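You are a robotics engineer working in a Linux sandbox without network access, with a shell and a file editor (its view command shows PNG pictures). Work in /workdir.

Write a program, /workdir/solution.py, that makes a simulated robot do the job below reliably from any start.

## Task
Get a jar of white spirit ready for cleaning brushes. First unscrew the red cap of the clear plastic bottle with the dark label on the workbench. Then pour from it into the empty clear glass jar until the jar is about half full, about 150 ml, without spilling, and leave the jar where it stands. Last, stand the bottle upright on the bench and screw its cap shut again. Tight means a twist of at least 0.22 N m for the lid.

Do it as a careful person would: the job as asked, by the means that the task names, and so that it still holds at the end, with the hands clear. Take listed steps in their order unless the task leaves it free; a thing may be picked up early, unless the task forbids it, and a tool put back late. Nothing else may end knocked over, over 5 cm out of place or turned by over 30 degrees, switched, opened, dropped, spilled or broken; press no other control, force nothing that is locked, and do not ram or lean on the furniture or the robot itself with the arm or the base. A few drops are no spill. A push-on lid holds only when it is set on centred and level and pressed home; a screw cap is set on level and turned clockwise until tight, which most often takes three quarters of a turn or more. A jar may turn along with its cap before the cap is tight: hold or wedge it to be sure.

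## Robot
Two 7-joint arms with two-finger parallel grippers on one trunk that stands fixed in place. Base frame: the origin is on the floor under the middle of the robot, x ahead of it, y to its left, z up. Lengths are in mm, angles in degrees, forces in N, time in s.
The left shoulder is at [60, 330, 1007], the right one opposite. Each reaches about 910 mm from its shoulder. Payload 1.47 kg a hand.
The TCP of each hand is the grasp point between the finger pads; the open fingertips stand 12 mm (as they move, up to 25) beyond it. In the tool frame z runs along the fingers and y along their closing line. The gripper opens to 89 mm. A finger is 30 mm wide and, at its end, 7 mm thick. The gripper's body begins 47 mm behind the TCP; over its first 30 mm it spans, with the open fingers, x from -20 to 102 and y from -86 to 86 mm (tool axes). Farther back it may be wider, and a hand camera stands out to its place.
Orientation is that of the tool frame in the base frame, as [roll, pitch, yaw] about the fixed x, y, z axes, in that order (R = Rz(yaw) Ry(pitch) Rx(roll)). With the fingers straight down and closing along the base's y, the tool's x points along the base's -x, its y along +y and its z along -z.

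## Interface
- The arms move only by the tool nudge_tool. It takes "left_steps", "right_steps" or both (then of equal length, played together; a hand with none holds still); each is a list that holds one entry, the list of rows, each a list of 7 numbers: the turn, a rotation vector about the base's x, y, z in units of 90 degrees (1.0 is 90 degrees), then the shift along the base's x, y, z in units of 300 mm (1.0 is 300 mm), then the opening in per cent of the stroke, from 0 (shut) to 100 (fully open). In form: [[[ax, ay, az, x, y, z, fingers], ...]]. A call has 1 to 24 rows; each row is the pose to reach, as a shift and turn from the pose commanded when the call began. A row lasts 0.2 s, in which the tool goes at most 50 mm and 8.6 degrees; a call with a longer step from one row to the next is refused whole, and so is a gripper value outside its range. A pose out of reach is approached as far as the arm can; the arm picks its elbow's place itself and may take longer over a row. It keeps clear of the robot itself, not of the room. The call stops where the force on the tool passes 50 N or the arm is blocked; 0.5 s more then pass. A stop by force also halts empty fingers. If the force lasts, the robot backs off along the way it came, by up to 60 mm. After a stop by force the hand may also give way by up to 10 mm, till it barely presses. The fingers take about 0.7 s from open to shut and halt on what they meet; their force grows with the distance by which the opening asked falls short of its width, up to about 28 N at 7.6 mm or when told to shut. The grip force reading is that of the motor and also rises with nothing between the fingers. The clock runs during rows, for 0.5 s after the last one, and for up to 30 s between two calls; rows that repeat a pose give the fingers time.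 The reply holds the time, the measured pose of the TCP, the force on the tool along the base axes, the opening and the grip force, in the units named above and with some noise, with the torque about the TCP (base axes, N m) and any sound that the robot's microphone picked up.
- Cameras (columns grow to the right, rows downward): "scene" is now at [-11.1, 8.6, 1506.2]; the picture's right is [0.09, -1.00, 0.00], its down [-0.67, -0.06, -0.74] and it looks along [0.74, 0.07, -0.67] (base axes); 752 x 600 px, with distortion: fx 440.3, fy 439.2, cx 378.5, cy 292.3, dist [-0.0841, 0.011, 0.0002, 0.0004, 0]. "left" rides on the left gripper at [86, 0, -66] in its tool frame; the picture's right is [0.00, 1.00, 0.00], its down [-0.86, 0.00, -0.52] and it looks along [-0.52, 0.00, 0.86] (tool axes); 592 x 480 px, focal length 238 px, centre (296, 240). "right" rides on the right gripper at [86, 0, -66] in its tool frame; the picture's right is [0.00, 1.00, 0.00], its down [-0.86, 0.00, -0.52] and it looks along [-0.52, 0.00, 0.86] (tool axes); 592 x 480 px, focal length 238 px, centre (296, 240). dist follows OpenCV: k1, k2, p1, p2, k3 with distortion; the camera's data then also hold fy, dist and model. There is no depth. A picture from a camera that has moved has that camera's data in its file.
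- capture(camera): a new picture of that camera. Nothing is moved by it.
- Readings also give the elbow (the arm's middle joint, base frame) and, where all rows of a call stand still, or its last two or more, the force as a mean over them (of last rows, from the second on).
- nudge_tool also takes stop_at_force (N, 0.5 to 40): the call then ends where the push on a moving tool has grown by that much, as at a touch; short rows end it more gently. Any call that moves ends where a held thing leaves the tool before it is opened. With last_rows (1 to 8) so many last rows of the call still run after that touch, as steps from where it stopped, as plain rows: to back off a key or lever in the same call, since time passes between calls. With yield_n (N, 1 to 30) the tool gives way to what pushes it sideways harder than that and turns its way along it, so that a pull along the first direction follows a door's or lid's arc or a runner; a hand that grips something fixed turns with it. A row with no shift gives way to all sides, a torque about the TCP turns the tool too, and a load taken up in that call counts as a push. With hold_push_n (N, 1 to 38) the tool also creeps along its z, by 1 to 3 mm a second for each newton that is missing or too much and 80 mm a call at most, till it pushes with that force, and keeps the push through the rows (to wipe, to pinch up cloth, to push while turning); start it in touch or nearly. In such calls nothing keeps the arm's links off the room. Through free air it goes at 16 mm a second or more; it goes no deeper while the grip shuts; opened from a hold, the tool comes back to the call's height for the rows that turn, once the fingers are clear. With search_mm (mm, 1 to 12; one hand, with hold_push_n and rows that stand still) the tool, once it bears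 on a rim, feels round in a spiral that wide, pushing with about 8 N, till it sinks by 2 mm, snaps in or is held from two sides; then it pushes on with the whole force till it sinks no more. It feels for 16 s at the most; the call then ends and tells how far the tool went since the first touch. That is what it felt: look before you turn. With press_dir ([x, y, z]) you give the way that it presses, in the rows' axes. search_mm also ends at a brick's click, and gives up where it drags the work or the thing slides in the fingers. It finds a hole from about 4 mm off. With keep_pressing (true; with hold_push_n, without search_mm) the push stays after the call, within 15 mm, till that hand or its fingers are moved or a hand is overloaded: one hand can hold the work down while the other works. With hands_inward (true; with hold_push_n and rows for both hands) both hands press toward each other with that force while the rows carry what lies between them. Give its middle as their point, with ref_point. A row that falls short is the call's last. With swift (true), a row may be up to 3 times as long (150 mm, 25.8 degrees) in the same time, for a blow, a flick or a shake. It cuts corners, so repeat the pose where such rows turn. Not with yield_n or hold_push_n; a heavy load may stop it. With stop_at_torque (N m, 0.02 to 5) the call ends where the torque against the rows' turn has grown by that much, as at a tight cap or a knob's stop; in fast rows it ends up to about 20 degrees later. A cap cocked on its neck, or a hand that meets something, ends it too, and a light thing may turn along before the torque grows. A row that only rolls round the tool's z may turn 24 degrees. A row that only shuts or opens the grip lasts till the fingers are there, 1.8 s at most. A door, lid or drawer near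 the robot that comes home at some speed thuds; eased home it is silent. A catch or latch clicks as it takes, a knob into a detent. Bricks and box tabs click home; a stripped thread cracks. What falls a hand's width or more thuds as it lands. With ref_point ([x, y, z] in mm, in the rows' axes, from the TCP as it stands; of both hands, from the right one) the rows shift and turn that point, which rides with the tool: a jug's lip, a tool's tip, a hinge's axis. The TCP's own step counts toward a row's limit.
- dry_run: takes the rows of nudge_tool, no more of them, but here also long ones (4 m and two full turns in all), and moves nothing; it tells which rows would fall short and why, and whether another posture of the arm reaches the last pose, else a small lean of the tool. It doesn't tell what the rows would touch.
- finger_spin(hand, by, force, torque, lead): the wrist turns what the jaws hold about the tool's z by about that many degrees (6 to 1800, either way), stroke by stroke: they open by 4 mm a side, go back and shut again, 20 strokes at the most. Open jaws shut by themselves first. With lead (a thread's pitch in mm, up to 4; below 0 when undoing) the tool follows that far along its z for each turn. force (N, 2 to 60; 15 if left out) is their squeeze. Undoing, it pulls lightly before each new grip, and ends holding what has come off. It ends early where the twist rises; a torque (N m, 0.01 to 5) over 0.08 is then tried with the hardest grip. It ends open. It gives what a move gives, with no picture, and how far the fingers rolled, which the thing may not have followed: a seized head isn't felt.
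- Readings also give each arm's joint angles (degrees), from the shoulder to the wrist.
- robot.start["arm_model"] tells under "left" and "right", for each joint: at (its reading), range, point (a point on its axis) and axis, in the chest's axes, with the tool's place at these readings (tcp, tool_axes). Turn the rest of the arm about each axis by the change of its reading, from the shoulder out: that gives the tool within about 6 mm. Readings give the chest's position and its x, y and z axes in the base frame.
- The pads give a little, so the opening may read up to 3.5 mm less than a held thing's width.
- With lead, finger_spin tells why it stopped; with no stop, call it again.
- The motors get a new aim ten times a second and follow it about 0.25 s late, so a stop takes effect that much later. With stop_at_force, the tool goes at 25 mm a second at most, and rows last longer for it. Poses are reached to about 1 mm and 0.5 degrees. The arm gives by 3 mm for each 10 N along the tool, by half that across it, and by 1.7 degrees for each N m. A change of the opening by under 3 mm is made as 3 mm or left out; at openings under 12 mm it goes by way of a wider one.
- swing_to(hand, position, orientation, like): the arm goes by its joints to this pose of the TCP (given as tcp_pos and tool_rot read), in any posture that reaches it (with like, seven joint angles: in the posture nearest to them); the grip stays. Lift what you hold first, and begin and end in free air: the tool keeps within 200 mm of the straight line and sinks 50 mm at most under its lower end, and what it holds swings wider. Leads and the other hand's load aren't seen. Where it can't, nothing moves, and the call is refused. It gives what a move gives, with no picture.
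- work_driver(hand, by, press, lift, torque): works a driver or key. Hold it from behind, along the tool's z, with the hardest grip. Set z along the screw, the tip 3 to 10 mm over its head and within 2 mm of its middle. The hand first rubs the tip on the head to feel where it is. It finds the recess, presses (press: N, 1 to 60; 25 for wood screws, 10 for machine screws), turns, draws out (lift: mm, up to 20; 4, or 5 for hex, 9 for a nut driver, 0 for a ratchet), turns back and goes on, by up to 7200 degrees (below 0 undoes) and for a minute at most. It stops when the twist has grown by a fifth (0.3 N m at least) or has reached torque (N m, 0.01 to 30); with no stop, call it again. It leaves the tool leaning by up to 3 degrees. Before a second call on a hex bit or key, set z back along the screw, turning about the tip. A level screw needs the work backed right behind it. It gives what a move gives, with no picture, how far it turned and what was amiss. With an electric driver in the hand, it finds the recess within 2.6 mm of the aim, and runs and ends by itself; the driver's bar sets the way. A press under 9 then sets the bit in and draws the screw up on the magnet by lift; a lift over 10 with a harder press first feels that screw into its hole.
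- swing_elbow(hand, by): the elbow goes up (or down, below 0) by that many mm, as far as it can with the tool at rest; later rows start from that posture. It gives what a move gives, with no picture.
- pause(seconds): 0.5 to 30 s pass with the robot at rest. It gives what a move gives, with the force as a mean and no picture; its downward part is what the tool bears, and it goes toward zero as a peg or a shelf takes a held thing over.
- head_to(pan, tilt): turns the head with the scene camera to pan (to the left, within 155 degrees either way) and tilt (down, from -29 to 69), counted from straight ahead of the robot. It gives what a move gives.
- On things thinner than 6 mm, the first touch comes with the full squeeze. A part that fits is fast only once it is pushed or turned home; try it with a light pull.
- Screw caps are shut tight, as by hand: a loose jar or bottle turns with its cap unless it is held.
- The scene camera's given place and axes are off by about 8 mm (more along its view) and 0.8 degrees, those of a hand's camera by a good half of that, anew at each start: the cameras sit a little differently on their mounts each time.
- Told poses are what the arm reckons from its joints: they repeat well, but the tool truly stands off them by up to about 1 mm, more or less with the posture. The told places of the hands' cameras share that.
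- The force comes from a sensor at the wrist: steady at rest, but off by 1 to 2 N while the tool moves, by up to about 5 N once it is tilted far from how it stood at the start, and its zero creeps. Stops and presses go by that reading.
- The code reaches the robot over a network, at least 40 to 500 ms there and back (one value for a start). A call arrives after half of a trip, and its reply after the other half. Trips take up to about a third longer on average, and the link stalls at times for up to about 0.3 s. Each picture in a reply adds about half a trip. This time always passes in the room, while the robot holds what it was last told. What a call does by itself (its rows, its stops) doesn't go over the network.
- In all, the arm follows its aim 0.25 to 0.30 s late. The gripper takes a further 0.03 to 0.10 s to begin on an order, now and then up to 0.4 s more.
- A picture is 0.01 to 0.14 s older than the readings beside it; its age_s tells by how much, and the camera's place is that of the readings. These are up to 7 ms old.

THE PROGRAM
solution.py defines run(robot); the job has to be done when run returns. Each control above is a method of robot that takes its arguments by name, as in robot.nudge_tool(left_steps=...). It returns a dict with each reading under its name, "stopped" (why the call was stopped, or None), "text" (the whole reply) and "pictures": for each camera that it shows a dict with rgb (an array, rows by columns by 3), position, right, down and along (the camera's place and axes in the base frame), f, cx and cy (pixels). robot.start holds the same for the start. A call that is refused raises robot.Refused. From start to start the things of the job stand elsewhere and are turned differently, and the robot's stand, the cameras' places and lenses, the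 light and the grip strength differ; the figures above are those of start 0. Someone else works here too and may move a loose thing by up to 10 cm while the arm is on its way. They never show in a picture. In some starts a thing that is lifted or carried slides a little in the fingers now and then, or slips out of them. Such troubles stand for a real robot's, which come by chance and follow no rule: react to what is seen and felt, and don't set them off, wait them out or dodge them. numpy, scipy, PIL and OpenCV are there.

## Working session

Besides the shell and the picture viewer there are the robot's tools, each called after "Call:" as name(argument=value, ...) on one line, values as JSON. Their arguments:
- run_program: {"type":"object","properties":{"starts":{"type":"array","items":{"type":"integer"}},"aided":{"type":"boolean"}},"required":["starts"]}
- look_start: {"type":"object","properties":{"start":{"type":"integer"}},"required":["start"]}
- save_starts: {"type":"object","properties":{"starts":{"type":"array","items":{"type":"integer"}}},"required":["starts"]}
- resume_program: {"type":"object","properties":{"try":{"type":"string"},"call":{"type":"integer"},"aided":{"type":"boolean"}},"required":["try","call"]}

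Start 0 reads:
time: 0.0
left_tcp_pos: [385.9, 66.2, 1197.4]
left_tool_rot: [-180.0, 0.0, 180.0]
left_contact_force: [0.0, 0.0, 0.0]
left_ft_torque: [0.0, 0.0, 0.0]
left_grip_width: 88.8
left_finger_force: 0.1
left_joint angles: [36.3, -6.1, 2.3, 85.3, 0.3, 100.8, -141.3]
left_elbow: [76.0, 316.0, 1303.9]
right_tcp_pos: [306.3, -243.2, 1255.9]
right_tool_rot: [180.0, 0.0, 180.0]
right_contact_force: [0.0, 0.0, 0.0]
right_ft_torque: [0.0, 0.0, 0.0]
right_grip_width: 88.8
right_finger_force: 0.0
right_joint angles: [67.6, -34.0, -23.7, 93.2, -14.7, 117.7, -139.4]
right_elbow: [32.0, -452.9, 1277.0]
chest position: [0.2, -0.0, 1007.0]
chest axes: [[1.0, -0.0002, 0.0], [0.0002, 1.0, 0.0], [0.0, 0.0, 1.0]]
head pan, tilt: [5.4, 42.1]
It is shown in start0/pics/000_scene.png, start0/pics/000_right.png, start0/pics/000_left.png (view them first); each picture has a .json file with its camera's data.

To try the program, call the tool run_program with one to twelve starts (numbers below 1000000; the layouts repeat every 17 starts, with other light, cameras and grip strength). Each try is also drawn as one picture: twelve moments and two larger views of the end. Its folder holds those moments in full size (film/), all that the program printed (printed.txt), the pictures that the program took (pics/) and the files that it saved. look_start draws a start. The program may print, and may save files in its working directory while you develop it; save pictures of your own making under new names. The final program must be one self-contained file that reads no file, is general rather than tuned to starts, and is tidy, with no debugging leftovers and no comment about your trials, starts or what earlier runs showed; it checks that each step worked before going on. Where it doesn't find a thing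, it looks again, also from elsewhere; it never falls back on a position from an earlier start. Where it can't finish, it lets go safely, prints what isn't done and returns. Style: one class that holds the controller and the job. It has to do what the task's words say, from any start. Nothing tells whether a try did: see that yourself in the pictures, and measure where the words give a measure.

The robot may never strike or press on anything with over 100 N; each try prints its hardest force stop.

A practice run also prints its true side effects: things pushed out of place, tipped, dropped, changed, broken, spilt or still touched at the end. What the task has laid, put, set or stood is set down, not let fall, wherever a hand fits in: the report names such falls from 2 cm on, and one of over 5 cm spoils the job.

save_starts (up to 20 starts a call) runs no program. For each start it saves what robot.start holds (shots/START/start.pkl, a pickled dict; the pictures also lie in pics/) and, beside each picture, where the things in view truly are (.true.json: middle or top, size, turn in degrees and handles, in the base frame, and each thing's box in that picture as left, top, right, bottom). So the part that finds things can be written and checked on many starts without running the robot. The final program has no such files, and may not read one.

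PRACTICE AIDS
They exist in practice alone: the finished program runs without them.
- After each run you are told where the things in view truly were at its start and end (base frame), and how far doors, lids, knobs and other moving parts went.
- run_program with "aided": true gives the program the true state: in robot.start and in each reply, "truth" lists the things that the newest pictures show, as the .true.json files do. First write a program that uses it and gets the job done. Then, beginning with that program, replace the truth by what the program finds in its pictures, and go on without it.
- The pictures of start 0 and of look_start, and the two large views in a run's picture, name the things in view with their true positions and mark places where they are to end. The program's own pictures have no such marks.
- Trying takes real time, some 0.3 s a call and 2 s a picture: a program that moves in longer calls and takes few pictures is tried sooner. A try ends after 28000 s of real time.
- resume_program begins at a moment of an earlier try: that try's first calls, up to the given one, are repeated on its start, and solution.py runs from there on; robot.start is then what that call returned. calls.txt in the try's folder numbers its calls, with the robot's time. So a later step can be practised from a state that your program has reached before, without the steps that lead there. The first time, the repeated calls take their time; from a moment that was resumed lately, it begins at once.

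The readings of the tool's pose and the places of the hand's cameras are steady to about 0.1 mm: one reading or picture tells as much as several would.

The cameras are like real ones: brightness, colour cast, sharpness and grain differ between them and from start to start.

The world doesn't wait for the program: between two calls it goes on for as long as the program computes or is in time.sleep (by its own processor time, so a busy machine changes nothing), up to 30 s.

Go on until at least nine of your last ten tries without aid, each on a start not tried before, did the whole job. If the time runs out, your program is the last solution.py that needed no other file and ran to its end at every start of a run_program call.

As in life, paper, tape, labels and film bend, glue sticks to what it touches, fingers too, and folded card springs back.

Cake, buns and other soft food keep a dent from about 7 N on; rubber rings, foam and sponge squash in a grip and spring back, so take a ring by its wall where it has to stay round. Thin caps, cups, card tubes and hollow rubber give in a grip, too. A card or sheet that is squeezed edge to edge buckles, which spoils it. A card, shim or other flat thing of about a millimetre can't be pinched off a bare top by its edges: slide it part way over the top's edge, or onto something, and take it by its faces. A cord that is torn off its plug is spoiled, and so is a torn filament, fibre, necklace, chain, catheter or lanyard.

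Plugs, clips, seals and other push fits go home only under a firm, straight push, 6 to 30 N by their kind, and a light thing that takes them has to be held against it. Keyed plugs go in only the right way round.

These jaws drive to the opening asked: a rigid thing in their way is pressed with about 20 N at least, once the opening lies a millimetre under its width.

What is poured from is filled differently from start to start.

```bash
cd /workdir; ls -laR . | head -50; cat start0/pics/*.json; nproc; free -g; python3 -V
```

```text
.:
total 16
drwxr-xr-x  4 agent agent 4096 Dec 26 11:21 .
drwxr-xr-x 22 root  root  4096 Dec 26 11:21 ..
drwxr-xr-x  2 agent agent 4096 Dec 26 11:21 pics
drwxr-xr-x  3 agent agent 4096 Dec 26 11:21 start0

./pics:
total 8
drwxr-xr-x 2 agent agent 4096 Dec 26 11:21 .
drwxr-xr-x 4 agent agent 4096 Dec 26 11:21 ..

./start0:
total 12
drwxr-xr-x 3 agent agent 4096 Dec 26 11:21 .
drwxr-xr-x 4 agent agent 4096 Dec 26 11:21 ..
drwxr-xr-x 2 agent agent 4096 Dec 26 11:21 pics

./start0/pics:
total 1312
drwxr-xr-x 2 agent agent   4096 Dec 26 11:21 .
drwxr-xr-x 3 agent agent   4096 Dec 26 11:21 ..
-rw-r--r-- 1 agent agent    194 Jan  1  1970 000_left.json
-rw-r--r-- 1 agent agent 348344 Jan  1  1970 000_left.png
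-rw-r--r-- 1 agent agent    195 Jan  1  1970 000_right.json
-rw-r--r-- 1 agent agent 409993 Jan  1  1970 000_right.png
-rw-r--r-- 1 agent agent    269 Jan  1  1970 000_scene.json
-rw-r--r-- 1 agent agent 556457 Jan  1  1970 000_scene.png
{"position": [299.0, 65.7, 1264.0], "right": [-0.0005, 1.0, -0.0009], "down": [0.8568, 0.0009, 0.5156], "along": [0.5156, -0.0005, -0.8568], "f": 237.9, "cx": 296.0, "cy": 240.0, "age_s": 0.027}{"position": [220.4, -243.0, 1320.9], "right": [-0.0012, 1.0, -0.0004], "down": [0.8567, 0.0012, 0.5159], "along": [0.5159, 0.0003, -0.8567], "f": 237.9, "cx": 296.0, "cy": 240.0, "age_s": 0.025}{"position": [-11.1, 8.6, 1506.2], "right": [0.0939, -0.9956, 0.0], "down": [-0.6678, -0.063, -0.7416], "along": [0.7384, 0.0697, -0.6708], "f": 440.3, "cx": 378.5, "cy": 292.3, "fy": 439.2, "dist": [-0.0841, 0.011, 0.0002, 0.0004, 0], "model": "radial", "age_s": 0.03}2
               total        used        free      shared  buff/cache   available
Mem:               3           0           3           0           0           3
Swap:              0           0           0
Python 3.13.15
```

View /workdir/start0/pics/000_scene.png

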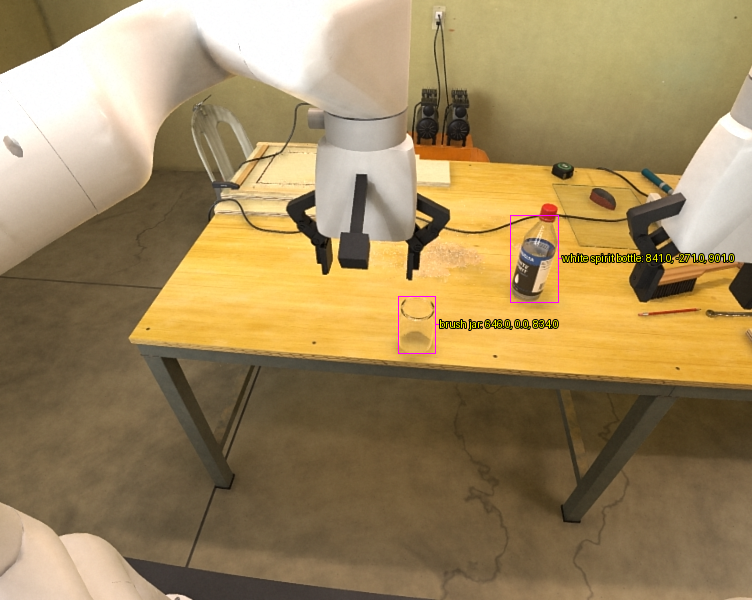

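View /workdir/start0/pics/000_right.png

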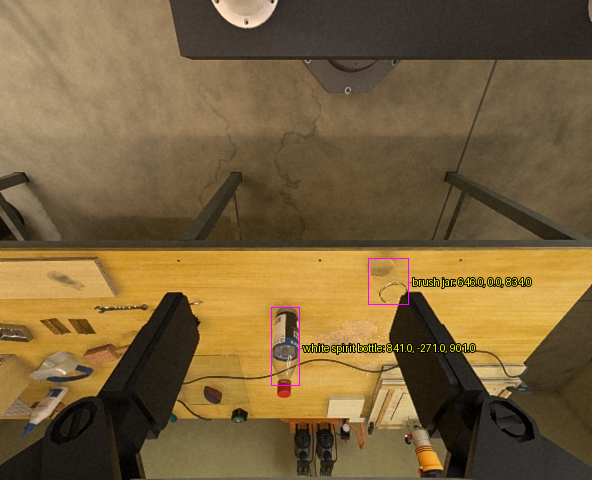

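View /workdir/start0/pics/000_left.png

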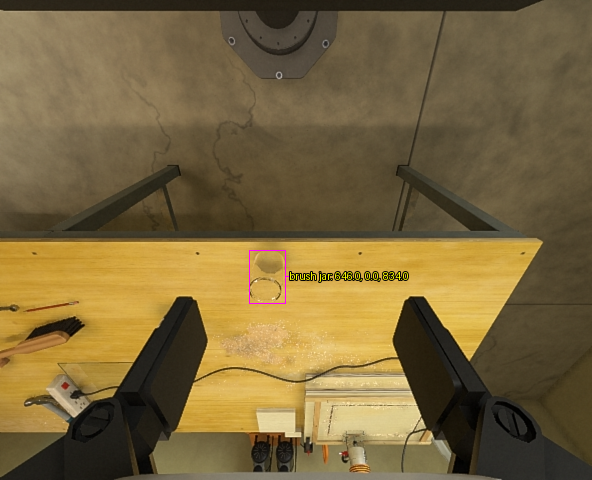

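Call:
save_starts(starts=[0,1,2,3,4,5,6,7,8,9,10,11,12,13,14,15,16])

```text
shots/0: start.pkl, pics/000_scene.true.json, pics/000_right.true.json, pics/000_left.true.json
shots/1: start.pkl, pics/000_scene.true.json, pics/000_right.true.json, pics/000_left.true.json
shots/2: start.pkl, pics/000_scene.true.json, pics/000_right.true.json, pics/000_left.true.json
shots/3: start.pkl, pics/000_scene.true.json, pics/000_right.true.json, pics/000_left.true.json
shots/4: start.pkl, pics/000_scene.true.json, pics/000_right.true.json, pics/000_left.true.json
shots/5: start.pkl, pics/000_scene.true.json, pics/000_right.true.json, pics/000_left.true.json
shots/6: start.pkl, pics/000_scene.true.json, pics/000_right.true.json, pics/000_left.true.json
shots/7: start.pkl, pics/000_scene.true.json, pics/000_right.true.json, pics/000_left.true.json
shots/8: start.pkl, pics/000_scene.true.json, pics/000_right.true.json, pics/000_left.true.json
shots/9: start.pkl, pics/000_scene.true.json, pics/000_right.true.json, pics/000_left.true.json
shots/10: start.pkl, pics/000_scene.true.json, pics/000_right.true.json, pics/000_left.true.json
shots/11: start.pkl, pics/000_scene.true.json, pics/000_right.true.json, pics/000_left.true.json
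shots/12: start.pkl, pics/000_scene.true.json, pics/000_right.true.json, pics/000_left.true.json
shots/13: start.pkl, pics/000_scene.true.json, pics/000_right.true.json, pics/000_left.true.json
shots/14: start.pkl, pics/000_scene.true.json, pics/000_right.true.json, pics/000_left.true.json
shots/15: start.pkl, pics/000_scene.true.json, pics/000_right.true.json, pics/000_left.true.json
shots/16: start.pkl, pics/000_scene.true.json, pics/000_right.true.json, pics/000_left.true.json
```

```bash
cd /workdir; ls shots/0 shots/0/pics; cat shots/0/pics/000_scene.true.json; echo; python3 -c "
import pickle,pprint
d=pickle.load(open('shots/0/start.pkl','rb'))
for k,v in d.items():
    if k=='pictures':
        for c,p in v.items(): print(c,{a:(b if a!='rgb' else b.shape) for a,b in p.items()})
    else:
        print(k, end=': '); pprint.pprint(v,width=200)
"
for i in $(seq 0 16); do echo $i; cat shots/$i/pics/000_scene.true.json | tr -d '\n '; echo; done
```

```text
shots/0:
pics
start.pkl

shots/0/pics:
000_left.json
000_left.png
000_left.true.json
000_right.json
000_right.png
000_right.true.json
000_scene.json
000_scene.png
000_scene.true.json
{"time_s": 0.0, "things": [{"name": "white spirit bottle", "centre": [841.0, -271.0, 901.0], "size": [76.0, 76.0, 243.0], "yaw": -157.0, "tilt": 0, "foot_top_z": [780.0, 1023.0], "box": [510, 215, 558, 302]}, {"name": "brush jar", "centre": [646.0, 0.0, 834.0], "size": [74.0, 74.0, 108.0], "yaw": -163.0, "tilt": 0, "foot_top_z": [780.0, 888.0], "box": [398, 296, 435, 353]}]}
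stopped: None
text: ('time: 0.0\n'
 'left_tcp_pos: [385.9, 66.2, 1197.4]\n'
 'left_tool_rot: [-180.0, 0.0, 180.0]\n'
 'left_contact_force: [0.0, 0.0, 0.0]\n'
 'left_ft_torque: [0.0, 0.0, 0.0]\n'
 'left_grip_width: 88.8\n'
 'left_finger_force: 0.1\n'
 'left_joint angles: [36.3, -6.1, 2.3, 85.3, 0.3, 100.8, -141.3]\n'
 'left_elbow: [76.0, 316.0, 1303.9]\n'
 'right_tcp_pos: [306.3, -243.2, 1255.9]\n'
 'right_tool_rot: [180.0, 0.0, 180.0]\n'
 'right_contact_force: [0.0, 0.0, 0.0]\n'
 'right_ft_torque: [0.0, 0.0, 0.0]\n'
 'right_grip_width: 88.8\n'
 'right_finger_force: 0.0\n'
 'right_joint angles: [67.6, -34.0, -23.7, 93.2, -14.7, 117.7, -139.4]\n'
 'right_elbow: [32.0, -452.9, 1277.0]\n'
 'chest position: [0.2, -0.0, 1007.0]\n'
 'chest axes: [[1.0, -0.0002, 0.0], [0.0002, 1.0, 0.0], [0.0, 0.0, 1.0]]\n'
 'head pan, tilt: [5.4, 42.1]')
time: 0.0
left_tcp_pos: [385.9, 66.2, 1197.4]
left_tool_rot: [-180.0, 0.0, 180.0]
left_contact_force: [0.0, 0.0, 0.0]
left_ft_torque: [0.0, 0.0, 0.0]
left_grip_width: 88.8
left_finger_force: 0.1
left_joint angles: [36.3, -6.1, 2.3, 85.3, 0.3, 100.8, -141.3]
left_elbow: [76.0, 316.0, 1303.9]
right_tcp_pos: [306.3, -243.2, 1255.9]
right_tool_rot: [180.0, 0.0, 180.0]
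right_contact_force: [0.0, 0.0, 0.0]
right_ft_torque: [0.0, 0.0, 0.0]
right_grip_width: 88.8
right_finger_force: 0.0
right_joint angles: [67.6, -34.0, -23.7, 93.2, -14.7, 117.7, -139.4]
right_elbow: [32.0, -452.9, 1277.0]
chest position: [0.2, -0.0, 1007.0]
chest axes: [[1.0, -0.0002, 0.0], [0.0002, 1.0, 0.0], [0.0, 0.0, 1.0]]
head pan, tilt: [5.4, 42.1]
scene {'position': array([ -11.1,    8.6, 1506.2]), 'right': array([ 0.0939, -0.9956,  0.    ]), 'down': array([-0.6678, -0.063 , -0.7416]), 'along': array([ 0.7384,  0.0697, -0.6708]), 'f': 440.3, 'cx': 378.5, 'cy': 292.3, 'fy': 439.2, 'dist': array([-0.0841,  0.011 ,  0.0002,  0.0004,  0.    ]), 'model': 'radial', 'age_s': 0.03, 'rgb': (600, 752, 3)}
right {'position': array([ 220.4, -243. , 1320.9]), 'right': array([-1.2e-03,  1.0e+00, -4.0e-04]), 'down': array([0.8567, 0.0012, 0.5159]), 'along': array([ 5.159e-01,  3.000e-04, -8.567e-01]), 'f': 237.9, 'cx': 296.0, 'cy': 240.0, 'age_s': 0.025, 'rgb': (480, 592, 3)}
left {'position': array([ 299. ,   65.7, 1264. ]), 'right': array([-5.e-04,  1.e+00, -9.e-04]), 'down': array([0.8568, 0.0009, 0.5156]), 'along': array([ 5.156e-01, -5.000e-04, -8.568e-01]), 'f': 237.9, 'cx': 296.0, 'cy': 240.0, 'age_s': 0.027, 'rgb': (480, 592, 3)}
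arm_model: {'left': {'at': [36.35, -6.08, 2.34, 85.27, 0.25, 100.79, -141.26],
          'axis': [[0.0, 0.0, -1.0], [0.5927, 0.8054, 0.0], [0.0853, -0.0627, -0.9944], [0.625, 0.7807, 0.0043], [-0.7663, 0.6145, -0.1874], [0.6256, 0.7801, 0.0], [-0.0002, 0.0001, 1.0]],
          'point': [[60.0, 330.0, 0.0], [60.0, 330.0, 0.0], [35.0, 348.4, 291.4], [75.8, 315.7, 296.9], [326.7, 114.1, 437.2], [326.7, 114.1, 437.2], [386.0, 66.5, 340.2]],
          'range': [[-175.0, 175.0], [-116.0, 118.0], [-175.0, 175.0], [-3.0, 181.0], [-175.0, 175.0], [-95.0, 178.0], [-175.0, 175.0]],
          'slides': [False, False, False, False, False, False, False],
          'tcp': [386.0, 66.5, 190.4],
          'tool_axes': [[-1.0, -0.0002, -0.0002], [-0.0002, 1.0, -0.0001], [0.0002, -0.0001, -1.0]]},
 'right': {'at': [67.59, -34.01, -23.7, 93.2, -14.7, 117.67, -139.41],
           'axis': [[0.0, 0.0, 1.0], [-0.9245, 0.3812, 0.0], [-0.2132, -0.5172, 0.8289], [-0.7195, 0.6571, 0.2248], [0.6718, 0.5765, 0.4651], [-0.6513, 0.7588, 0.0002], [0.0004, 0.0006, -1.0]],
           'point': [[60.0, -330.0, 0.0], [60.0, -330.0, 0.0], [-2.5, -481.5, 242.9], [32.2, -452.7, 269.8], [248.7, -292.9, 495.4], [248.7, -292.9, 495.4], [306.4, -243.4, 398.5]],
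           'range': [[-175.0, 175.0], [-116.0, 118.0], [-175.0, 175.0], [-3.0, 181.0], [-175.0, 175.0], [-95.0, 178.0], [-175.0, 175.0]],
           'slides': [False, False, False, False, False, False, False],
           'tcp': [306.5, -243.3, 248.7],
           'tool_axes': [[-1.0, -0.0008, -0.0004], [-0.0008, 1.0, 0.0006], [0.0004, 0.0006, -1.0]]}}
0
{"time_s":0.0,"things":[{"name":"whitespiritbottle","centre":[841.0,-271.0,901.0],"size":[76.0,76.0,243.0],"yaw":-157.0,"tilt":0,"foot_top_z":[780.0,1023.0],"box":[510,215,558,302]},{"name":"brushjar","centre":[646.0,0.0,834.0],"size":[74.0,74.0,108.0],"yaw":-163.0,"tilt":0,"foot_top_z":[780.0,888.0],"box":[398,296,435,353]}]}
1
{"time_s":0.0,"things":[{"name":"whitespiritbottle","centre":[780.0,-5.0,901.0],"size":[76.0,76.0,243.0],"yaw":148.0,"tilt":0,"foot_top_z":[780.0,1023.0],"box":[410,308,446,391]},{"name":"brushjar","centre":[725.0,244.0,834.0],"size":[74.0,74.0,108.0],"yaw":-122.0,"tilt":0,"foot_top_z":[780.0,888.0],"box":[305,344,339,397]},{"name":"lid","centre":[780.0,-5.0,1015.0],"size":[35.0,35.0,22.0],"yaw":148.0,"tilt":0,"foot_top_z":[1004.0,1026.0],"box":[423,295,439,312]}]}
2
{"time_s":0.0,"things":[{"name":"whitespiritbottle","centre":[701.0,-103.0,901.0],"size":[76.0,76.0,243.0],"yaw":5.0,"tilt":0,"foot_top_z":[780.0,1023.0],"box":[393,236,424,308]},{"name":"brushjar","centre":[664.0,284.0,834.0],"size":[74.0,74.0,108.0],"yaw":-130.0,"tilt":0,"foot_top_z":[780.0,888.0],"box":[250,276,284,321]},{"name":"lid","centre":[701.0,-103.0,1015.0],"size":[35.0,35.0,22.0],"yaw":5.0,"tilt":0,"foot_top_z":[1004.0,1026.0],"box":[404,225,418,239]}]}
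3
{"time_s":0.0,"things":[{"name":"whitespiritbottle","centre":[675.0,-343.0,901.0],"size":[76.0,76.0,243.0],"yaw":-13.0,"tilt":0,"foot_top_z":[780.0,1023.0],"box":[502,204,551,289]},{"name":"brushjar","centre":[715.0,193.0,834.0],"size":[74.0,74.0,108.0],"yaw":-97.0,"tilt":0,"foot_top_z":[780.0,888.0],"box":[285,228,321,278]},{"name":"lid","centre":[675.0,-343.0,1015.0],"size":[35.0,35.0,22.0],"yaw":-13.0,"tilt":0,"foot_top_z":[1004.0,1026.0],"box":[534,193,552,209]}]}
4
{"time_s":0.0,"things":[{"name":"whitespiritbottle","centre":[817.0,28.0,901.0],"size":[76.0,76.0,243.0],"yaw":48.0,"tilt":0,"foot_top_z":[780.0,1023.0],"box":[411,228,442,298]},{"name":"brushjar","centre":[658.0,14.0,834.0],"size":[74.0,74.0,108.0],"yaw":51.0,"tilt":0,"foot_top_z":[780.0,888.0],"box":[410,294,441,343]}]}
5
{"time_s":0.0,"things":[{"name":"whitespiritbottle","centre":[639.0,54.0,901.0],"size":[76.0,76.0,243.0],"yaw":22.0,"tilt":0,"foot_top_z":[780.0,1023.0],"box":[430,240,471,317]},{"name":"brushjar","centre":[547.0,304.0,834.0],"size":[74.0,74.0,108.0],"yaw":7.0,"tilt":0,"foot_top_z":[780.0,888.0],"box":[326,272,357,321]},{"name":"lid","centre":[639.0,54.0,1015.0],"size":[35.0,35.0,22.0],"yaw":22.0,"tilt":0,"foot_top_z":[1004.0,1026.0],"box":[450,227,468,245]}]}
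6
{"time_s":0.0,"things":[{"name":"whitespiritbottle","centre":[812.0,2.0,901.0],"size":[76.0,76.0,243.0],"yaw":80.0,"tilt":0,"foot_top_z":[780.0,1023.0],"box":[456,238,495,315]},{"name":"brushjar","centre":[671.0,130.0,834.0],"size":[74.0,74.0,108.0],"yaw":-131.0,"tilt":0,"foot_top_z":[780.0,888.0],"box":[399,292,432,342]}]}
7
{"time_s":0.0,"things":[{"name":"whitespiritbottle","centre":[731.0,24.0,901.0],"size":[76.0,76.0,243.0],"yaw":-36.0,"tilt":0,"foot_top_z":[780.0,1023.0],"box":[322,200,357,277]},{"name":"brushjar","centre":[778.0,324.0,834.0],"size":[74.0,74.0,108.0],"yaw":139.0,"tilt":0,"foot_top_z":[780.0,888.0],"box":[218,233,248,272]},{"name":"lid","centre":[731.0,24.0,1015.0],"size":[35.0,35.0,22.0],"yaw":-36.0,"tilt":0,"foot_top_z":[1004.0,1026.0],"box":[328,186,343,203]}]}
8
{"time_s":0.0,"things":[{"name":"whitespiritbottle","centre":[593.0,-193.0,901.0],"size":[76.0,76.0,243.0],"yaw":-172.0,"tilt":0,"foot_top_z":[780.0,1023.0],"box":[369,202,402,279]},{"name":"brushjar","centre":[765.0,191.0,834.0],"size":[74.0,74.0,108.0],"yaw":-58.0,"tilt":0,"foot_top_z":[780.0,888.0],"box":[213,213,251,259]},{"name":"lid","centre":[593.0,-193.0,1015.0],"size":[35.0,35.0,22.0],"yaw":-172.0,"tilt":0,"foot_top_z":[1004.0,1026.0],"box":[378,188,391,205]}]}
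9
{"time_s":0.0,"things":[{"name":"whitespiritbottle","centre":[643.0,-203.0,901.0],"size":[76.0,76.0,243.0],"yaw":-43.0,"tilt":0,"foot_top_z":[780.0,1023.0],"box":[399,316,431,392]},{"name":"brushjar","centre":[596.0,41.0,834.0],"size":[74.0,74.0,108.0],"yaw":51.0,"tilt":0,"foot_top_z":[780.0,888.0],"box":[304,367,338,418]},{"name":"lid","centre":[643.0,-203.0,1015.0],"size":[35.0,35.0,22.0],"yaw":-43.0,"tilt":0,"foot_top_z":[1004.0,1026.0],"box":[410,305,425,320]}]}
10
{"time_s":0.0,"things":[{"name":"whitespiritbottle","centre":[755.0,-96.0,901.0],"size":[76.0,76.0,243.0],"yaw":79.0,"tilt":0,"foot_top_z":[780.0,1023.0],"box":[462,252,503,333]},{"name":"brushjar","centre":[624.0,236.0,834.0],"size":[74.0,74.0,108.0],"yaw":-103.0,"tilt":0,"foot_top_z":[780.0,888.0],"box":[321,302,354,353]},{"name":"lid","centre":[755.0,-96.0,1015.0],"size":[35.0,35.0,22.0],"yaw":79.0,"tilt":0,"foot_top_z":[1004.0,1026.0],"box":[485,240,501,257]}]}
11
{"time_s":0.0,"things":[{"name":"whitespiritbottle","centre":[614.0,-298.0,901.0],"size":[76.0,76.0,243.0],"yaw":-13.0,"tilt":0,"foot_top_z":[780.0,1023.0],"box":[389,197,424,279]},{"name":"brushjar","centre":[709.0,26.0,834.0],"size":[74.0,74.0,108.0],"yaw":87.0,"tilt":0,"foot_top_z":[780.0,888.0],"box":[249,230,288,280]},{"name":"lid","centre":[614.0,-298.0,1015.0],"size":[35.0,35.0,22.0],"yaw":-13.0,"tilt":0,"foot_top_z":[1004.0,1026.0],"box":[401,184,418,200]}]}
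12
{"time_s":0.0,"things":[{"name":"whitespiritbottle","centre":[587.0,-164.0,901.0],"size":[76.0,76.0,243.0],"yaw":-155.0,"tilt":0,"foot_top_z":[780.0,1023.0],"box":[407,311,442,385]},{"name":"brushjar","centre":[641.0,259.0,834.0],"size":[74.0,74.0,108.0],"yaw":-128.0,"tilt":0,"foot_top_z":[780.0,888.0],"box":[243,332,279,379]},{"name":"lid","centre":[587.0,-164.0,1015.0],"size":[35.0,35.0,22.0],"yaw":-155.0,"tilt":0,"foot_top_z":[1004.0,1026.0],"box":[420,299,436,315]}]}
13
{"time_s":0.0,"things":[{"name":"whitespiritbottle","centre":[689.0,-144.0,901.0],"size":[76.0,76.0,243.0],"yaw":162.0,"tilt":0,"foot_top_z":[780.0,1023.0],"box":[487,322,535,414]},{"name":"brushjar","centre":[746.0,174.0,834.0],"size":[74.0,74.0,108.0],"yaw":162.0,"tilt":0,"foot_top_z":[780.0,888.0],"box":[353,325,385,377]},{"name":"lid","centre":[689.0,-144.0,1015.0],"size":[35.0,35.0,22.0],"yaw":162.0,"tilt":0,"foot_top_z":[1004.0,1026.0],"box":[514,310,533,329]}]}
14
{"time_s":0.0,"things":[{"name":"whitespiritbottle","centre":[596.0,-332.0,901.0],"size":[76.0,76.0,243.0],"yaw":-94.0,"tilt":0,"foot_top_z":[780.0,1023.0],"box":[506,175,564,267]},{"name":"brushjar","centre":[726.0,216.0,834.0],"size":[74.0,74.0,108.0],"yaw":141.0,"tilt":0,"foot_top_z":[780.0,888.0],"box":[272,169,309,223]},{"name":"lid","centre":[596.0,-332.0,1015.0],"size":[35.0,35.0,22.0],"yaw":-94.0,"tilt":0,"foot_top_z":[1004.0,1026.0],"box":[546,163,567,184]}]}
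15
{"time_s":0.0,"things":[{"name":"whitespiritbottle","centre":[680.0,-238.0,901.0],"size":[76.0,76.0,243.0],"yaw":158.0,"tilt":0,"foot_top_z":[780.0,1023.0],"box":[468,198,516,288]},{"name":"brushjar","centre":[552.0,-50.0,834.0],"size":[74.0,74.0,108.0],"yaw":-59.0,"tilt":0,"foot_top_z":[780.0,888.0],"box":[390,273,427,331]},{"name":"lid","centre":[680.0,-238.0,1015.0],"size":[35.0,35.0,22.0],"yaw":158.0,"tilt":0,"foot_top_z":[1004.0,1026.0],"box":[495,184,514,204]}]}
16
{"time_s":0.0,"things":[{"name":"whitespiritbottle","centre":[655.0,-219.0,901.0],"size":[76.0,76.0,243.0],"yaw":-85.0,"tilt":0,"foot_top_z":[780.0,1023.0],"box":[392,243,428,325]},{"name":"brushjar","centre":[621.0,-13.0,834.0],"size":[74.0,74.0,108.0],"yaw":105.0,"tilt":0,"foot_top_z":[780.0,888.0],"box":[306,293,342,347]},{"name":"lid","centre":[655.0,-219.0,1015.0],"size":[35.0,35.0,22.0],"yaw":-85.0,"tilt":0,"foot_top_z":[1004.0,1026.0],"box":[404,230,420,247]}]}
```

```bash
cd /workdir; python3 -c "
from PIL import Image
import numpy as np
for n,ids in enumerate([range(0,6),range(6,12),range(12,17)]):
    M=Image.new('RGB',(752*3,1200))
    for j,i in enumerate(ids):
        M.paste(Image.open(f'shots/{i}/pics/000_scene.png'),(752*(j%3),600*(j//3)))
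    M.save(f'/tmp/m{n}.png')
"; pip list 2>/dev/null
```

```text
(no output)
```

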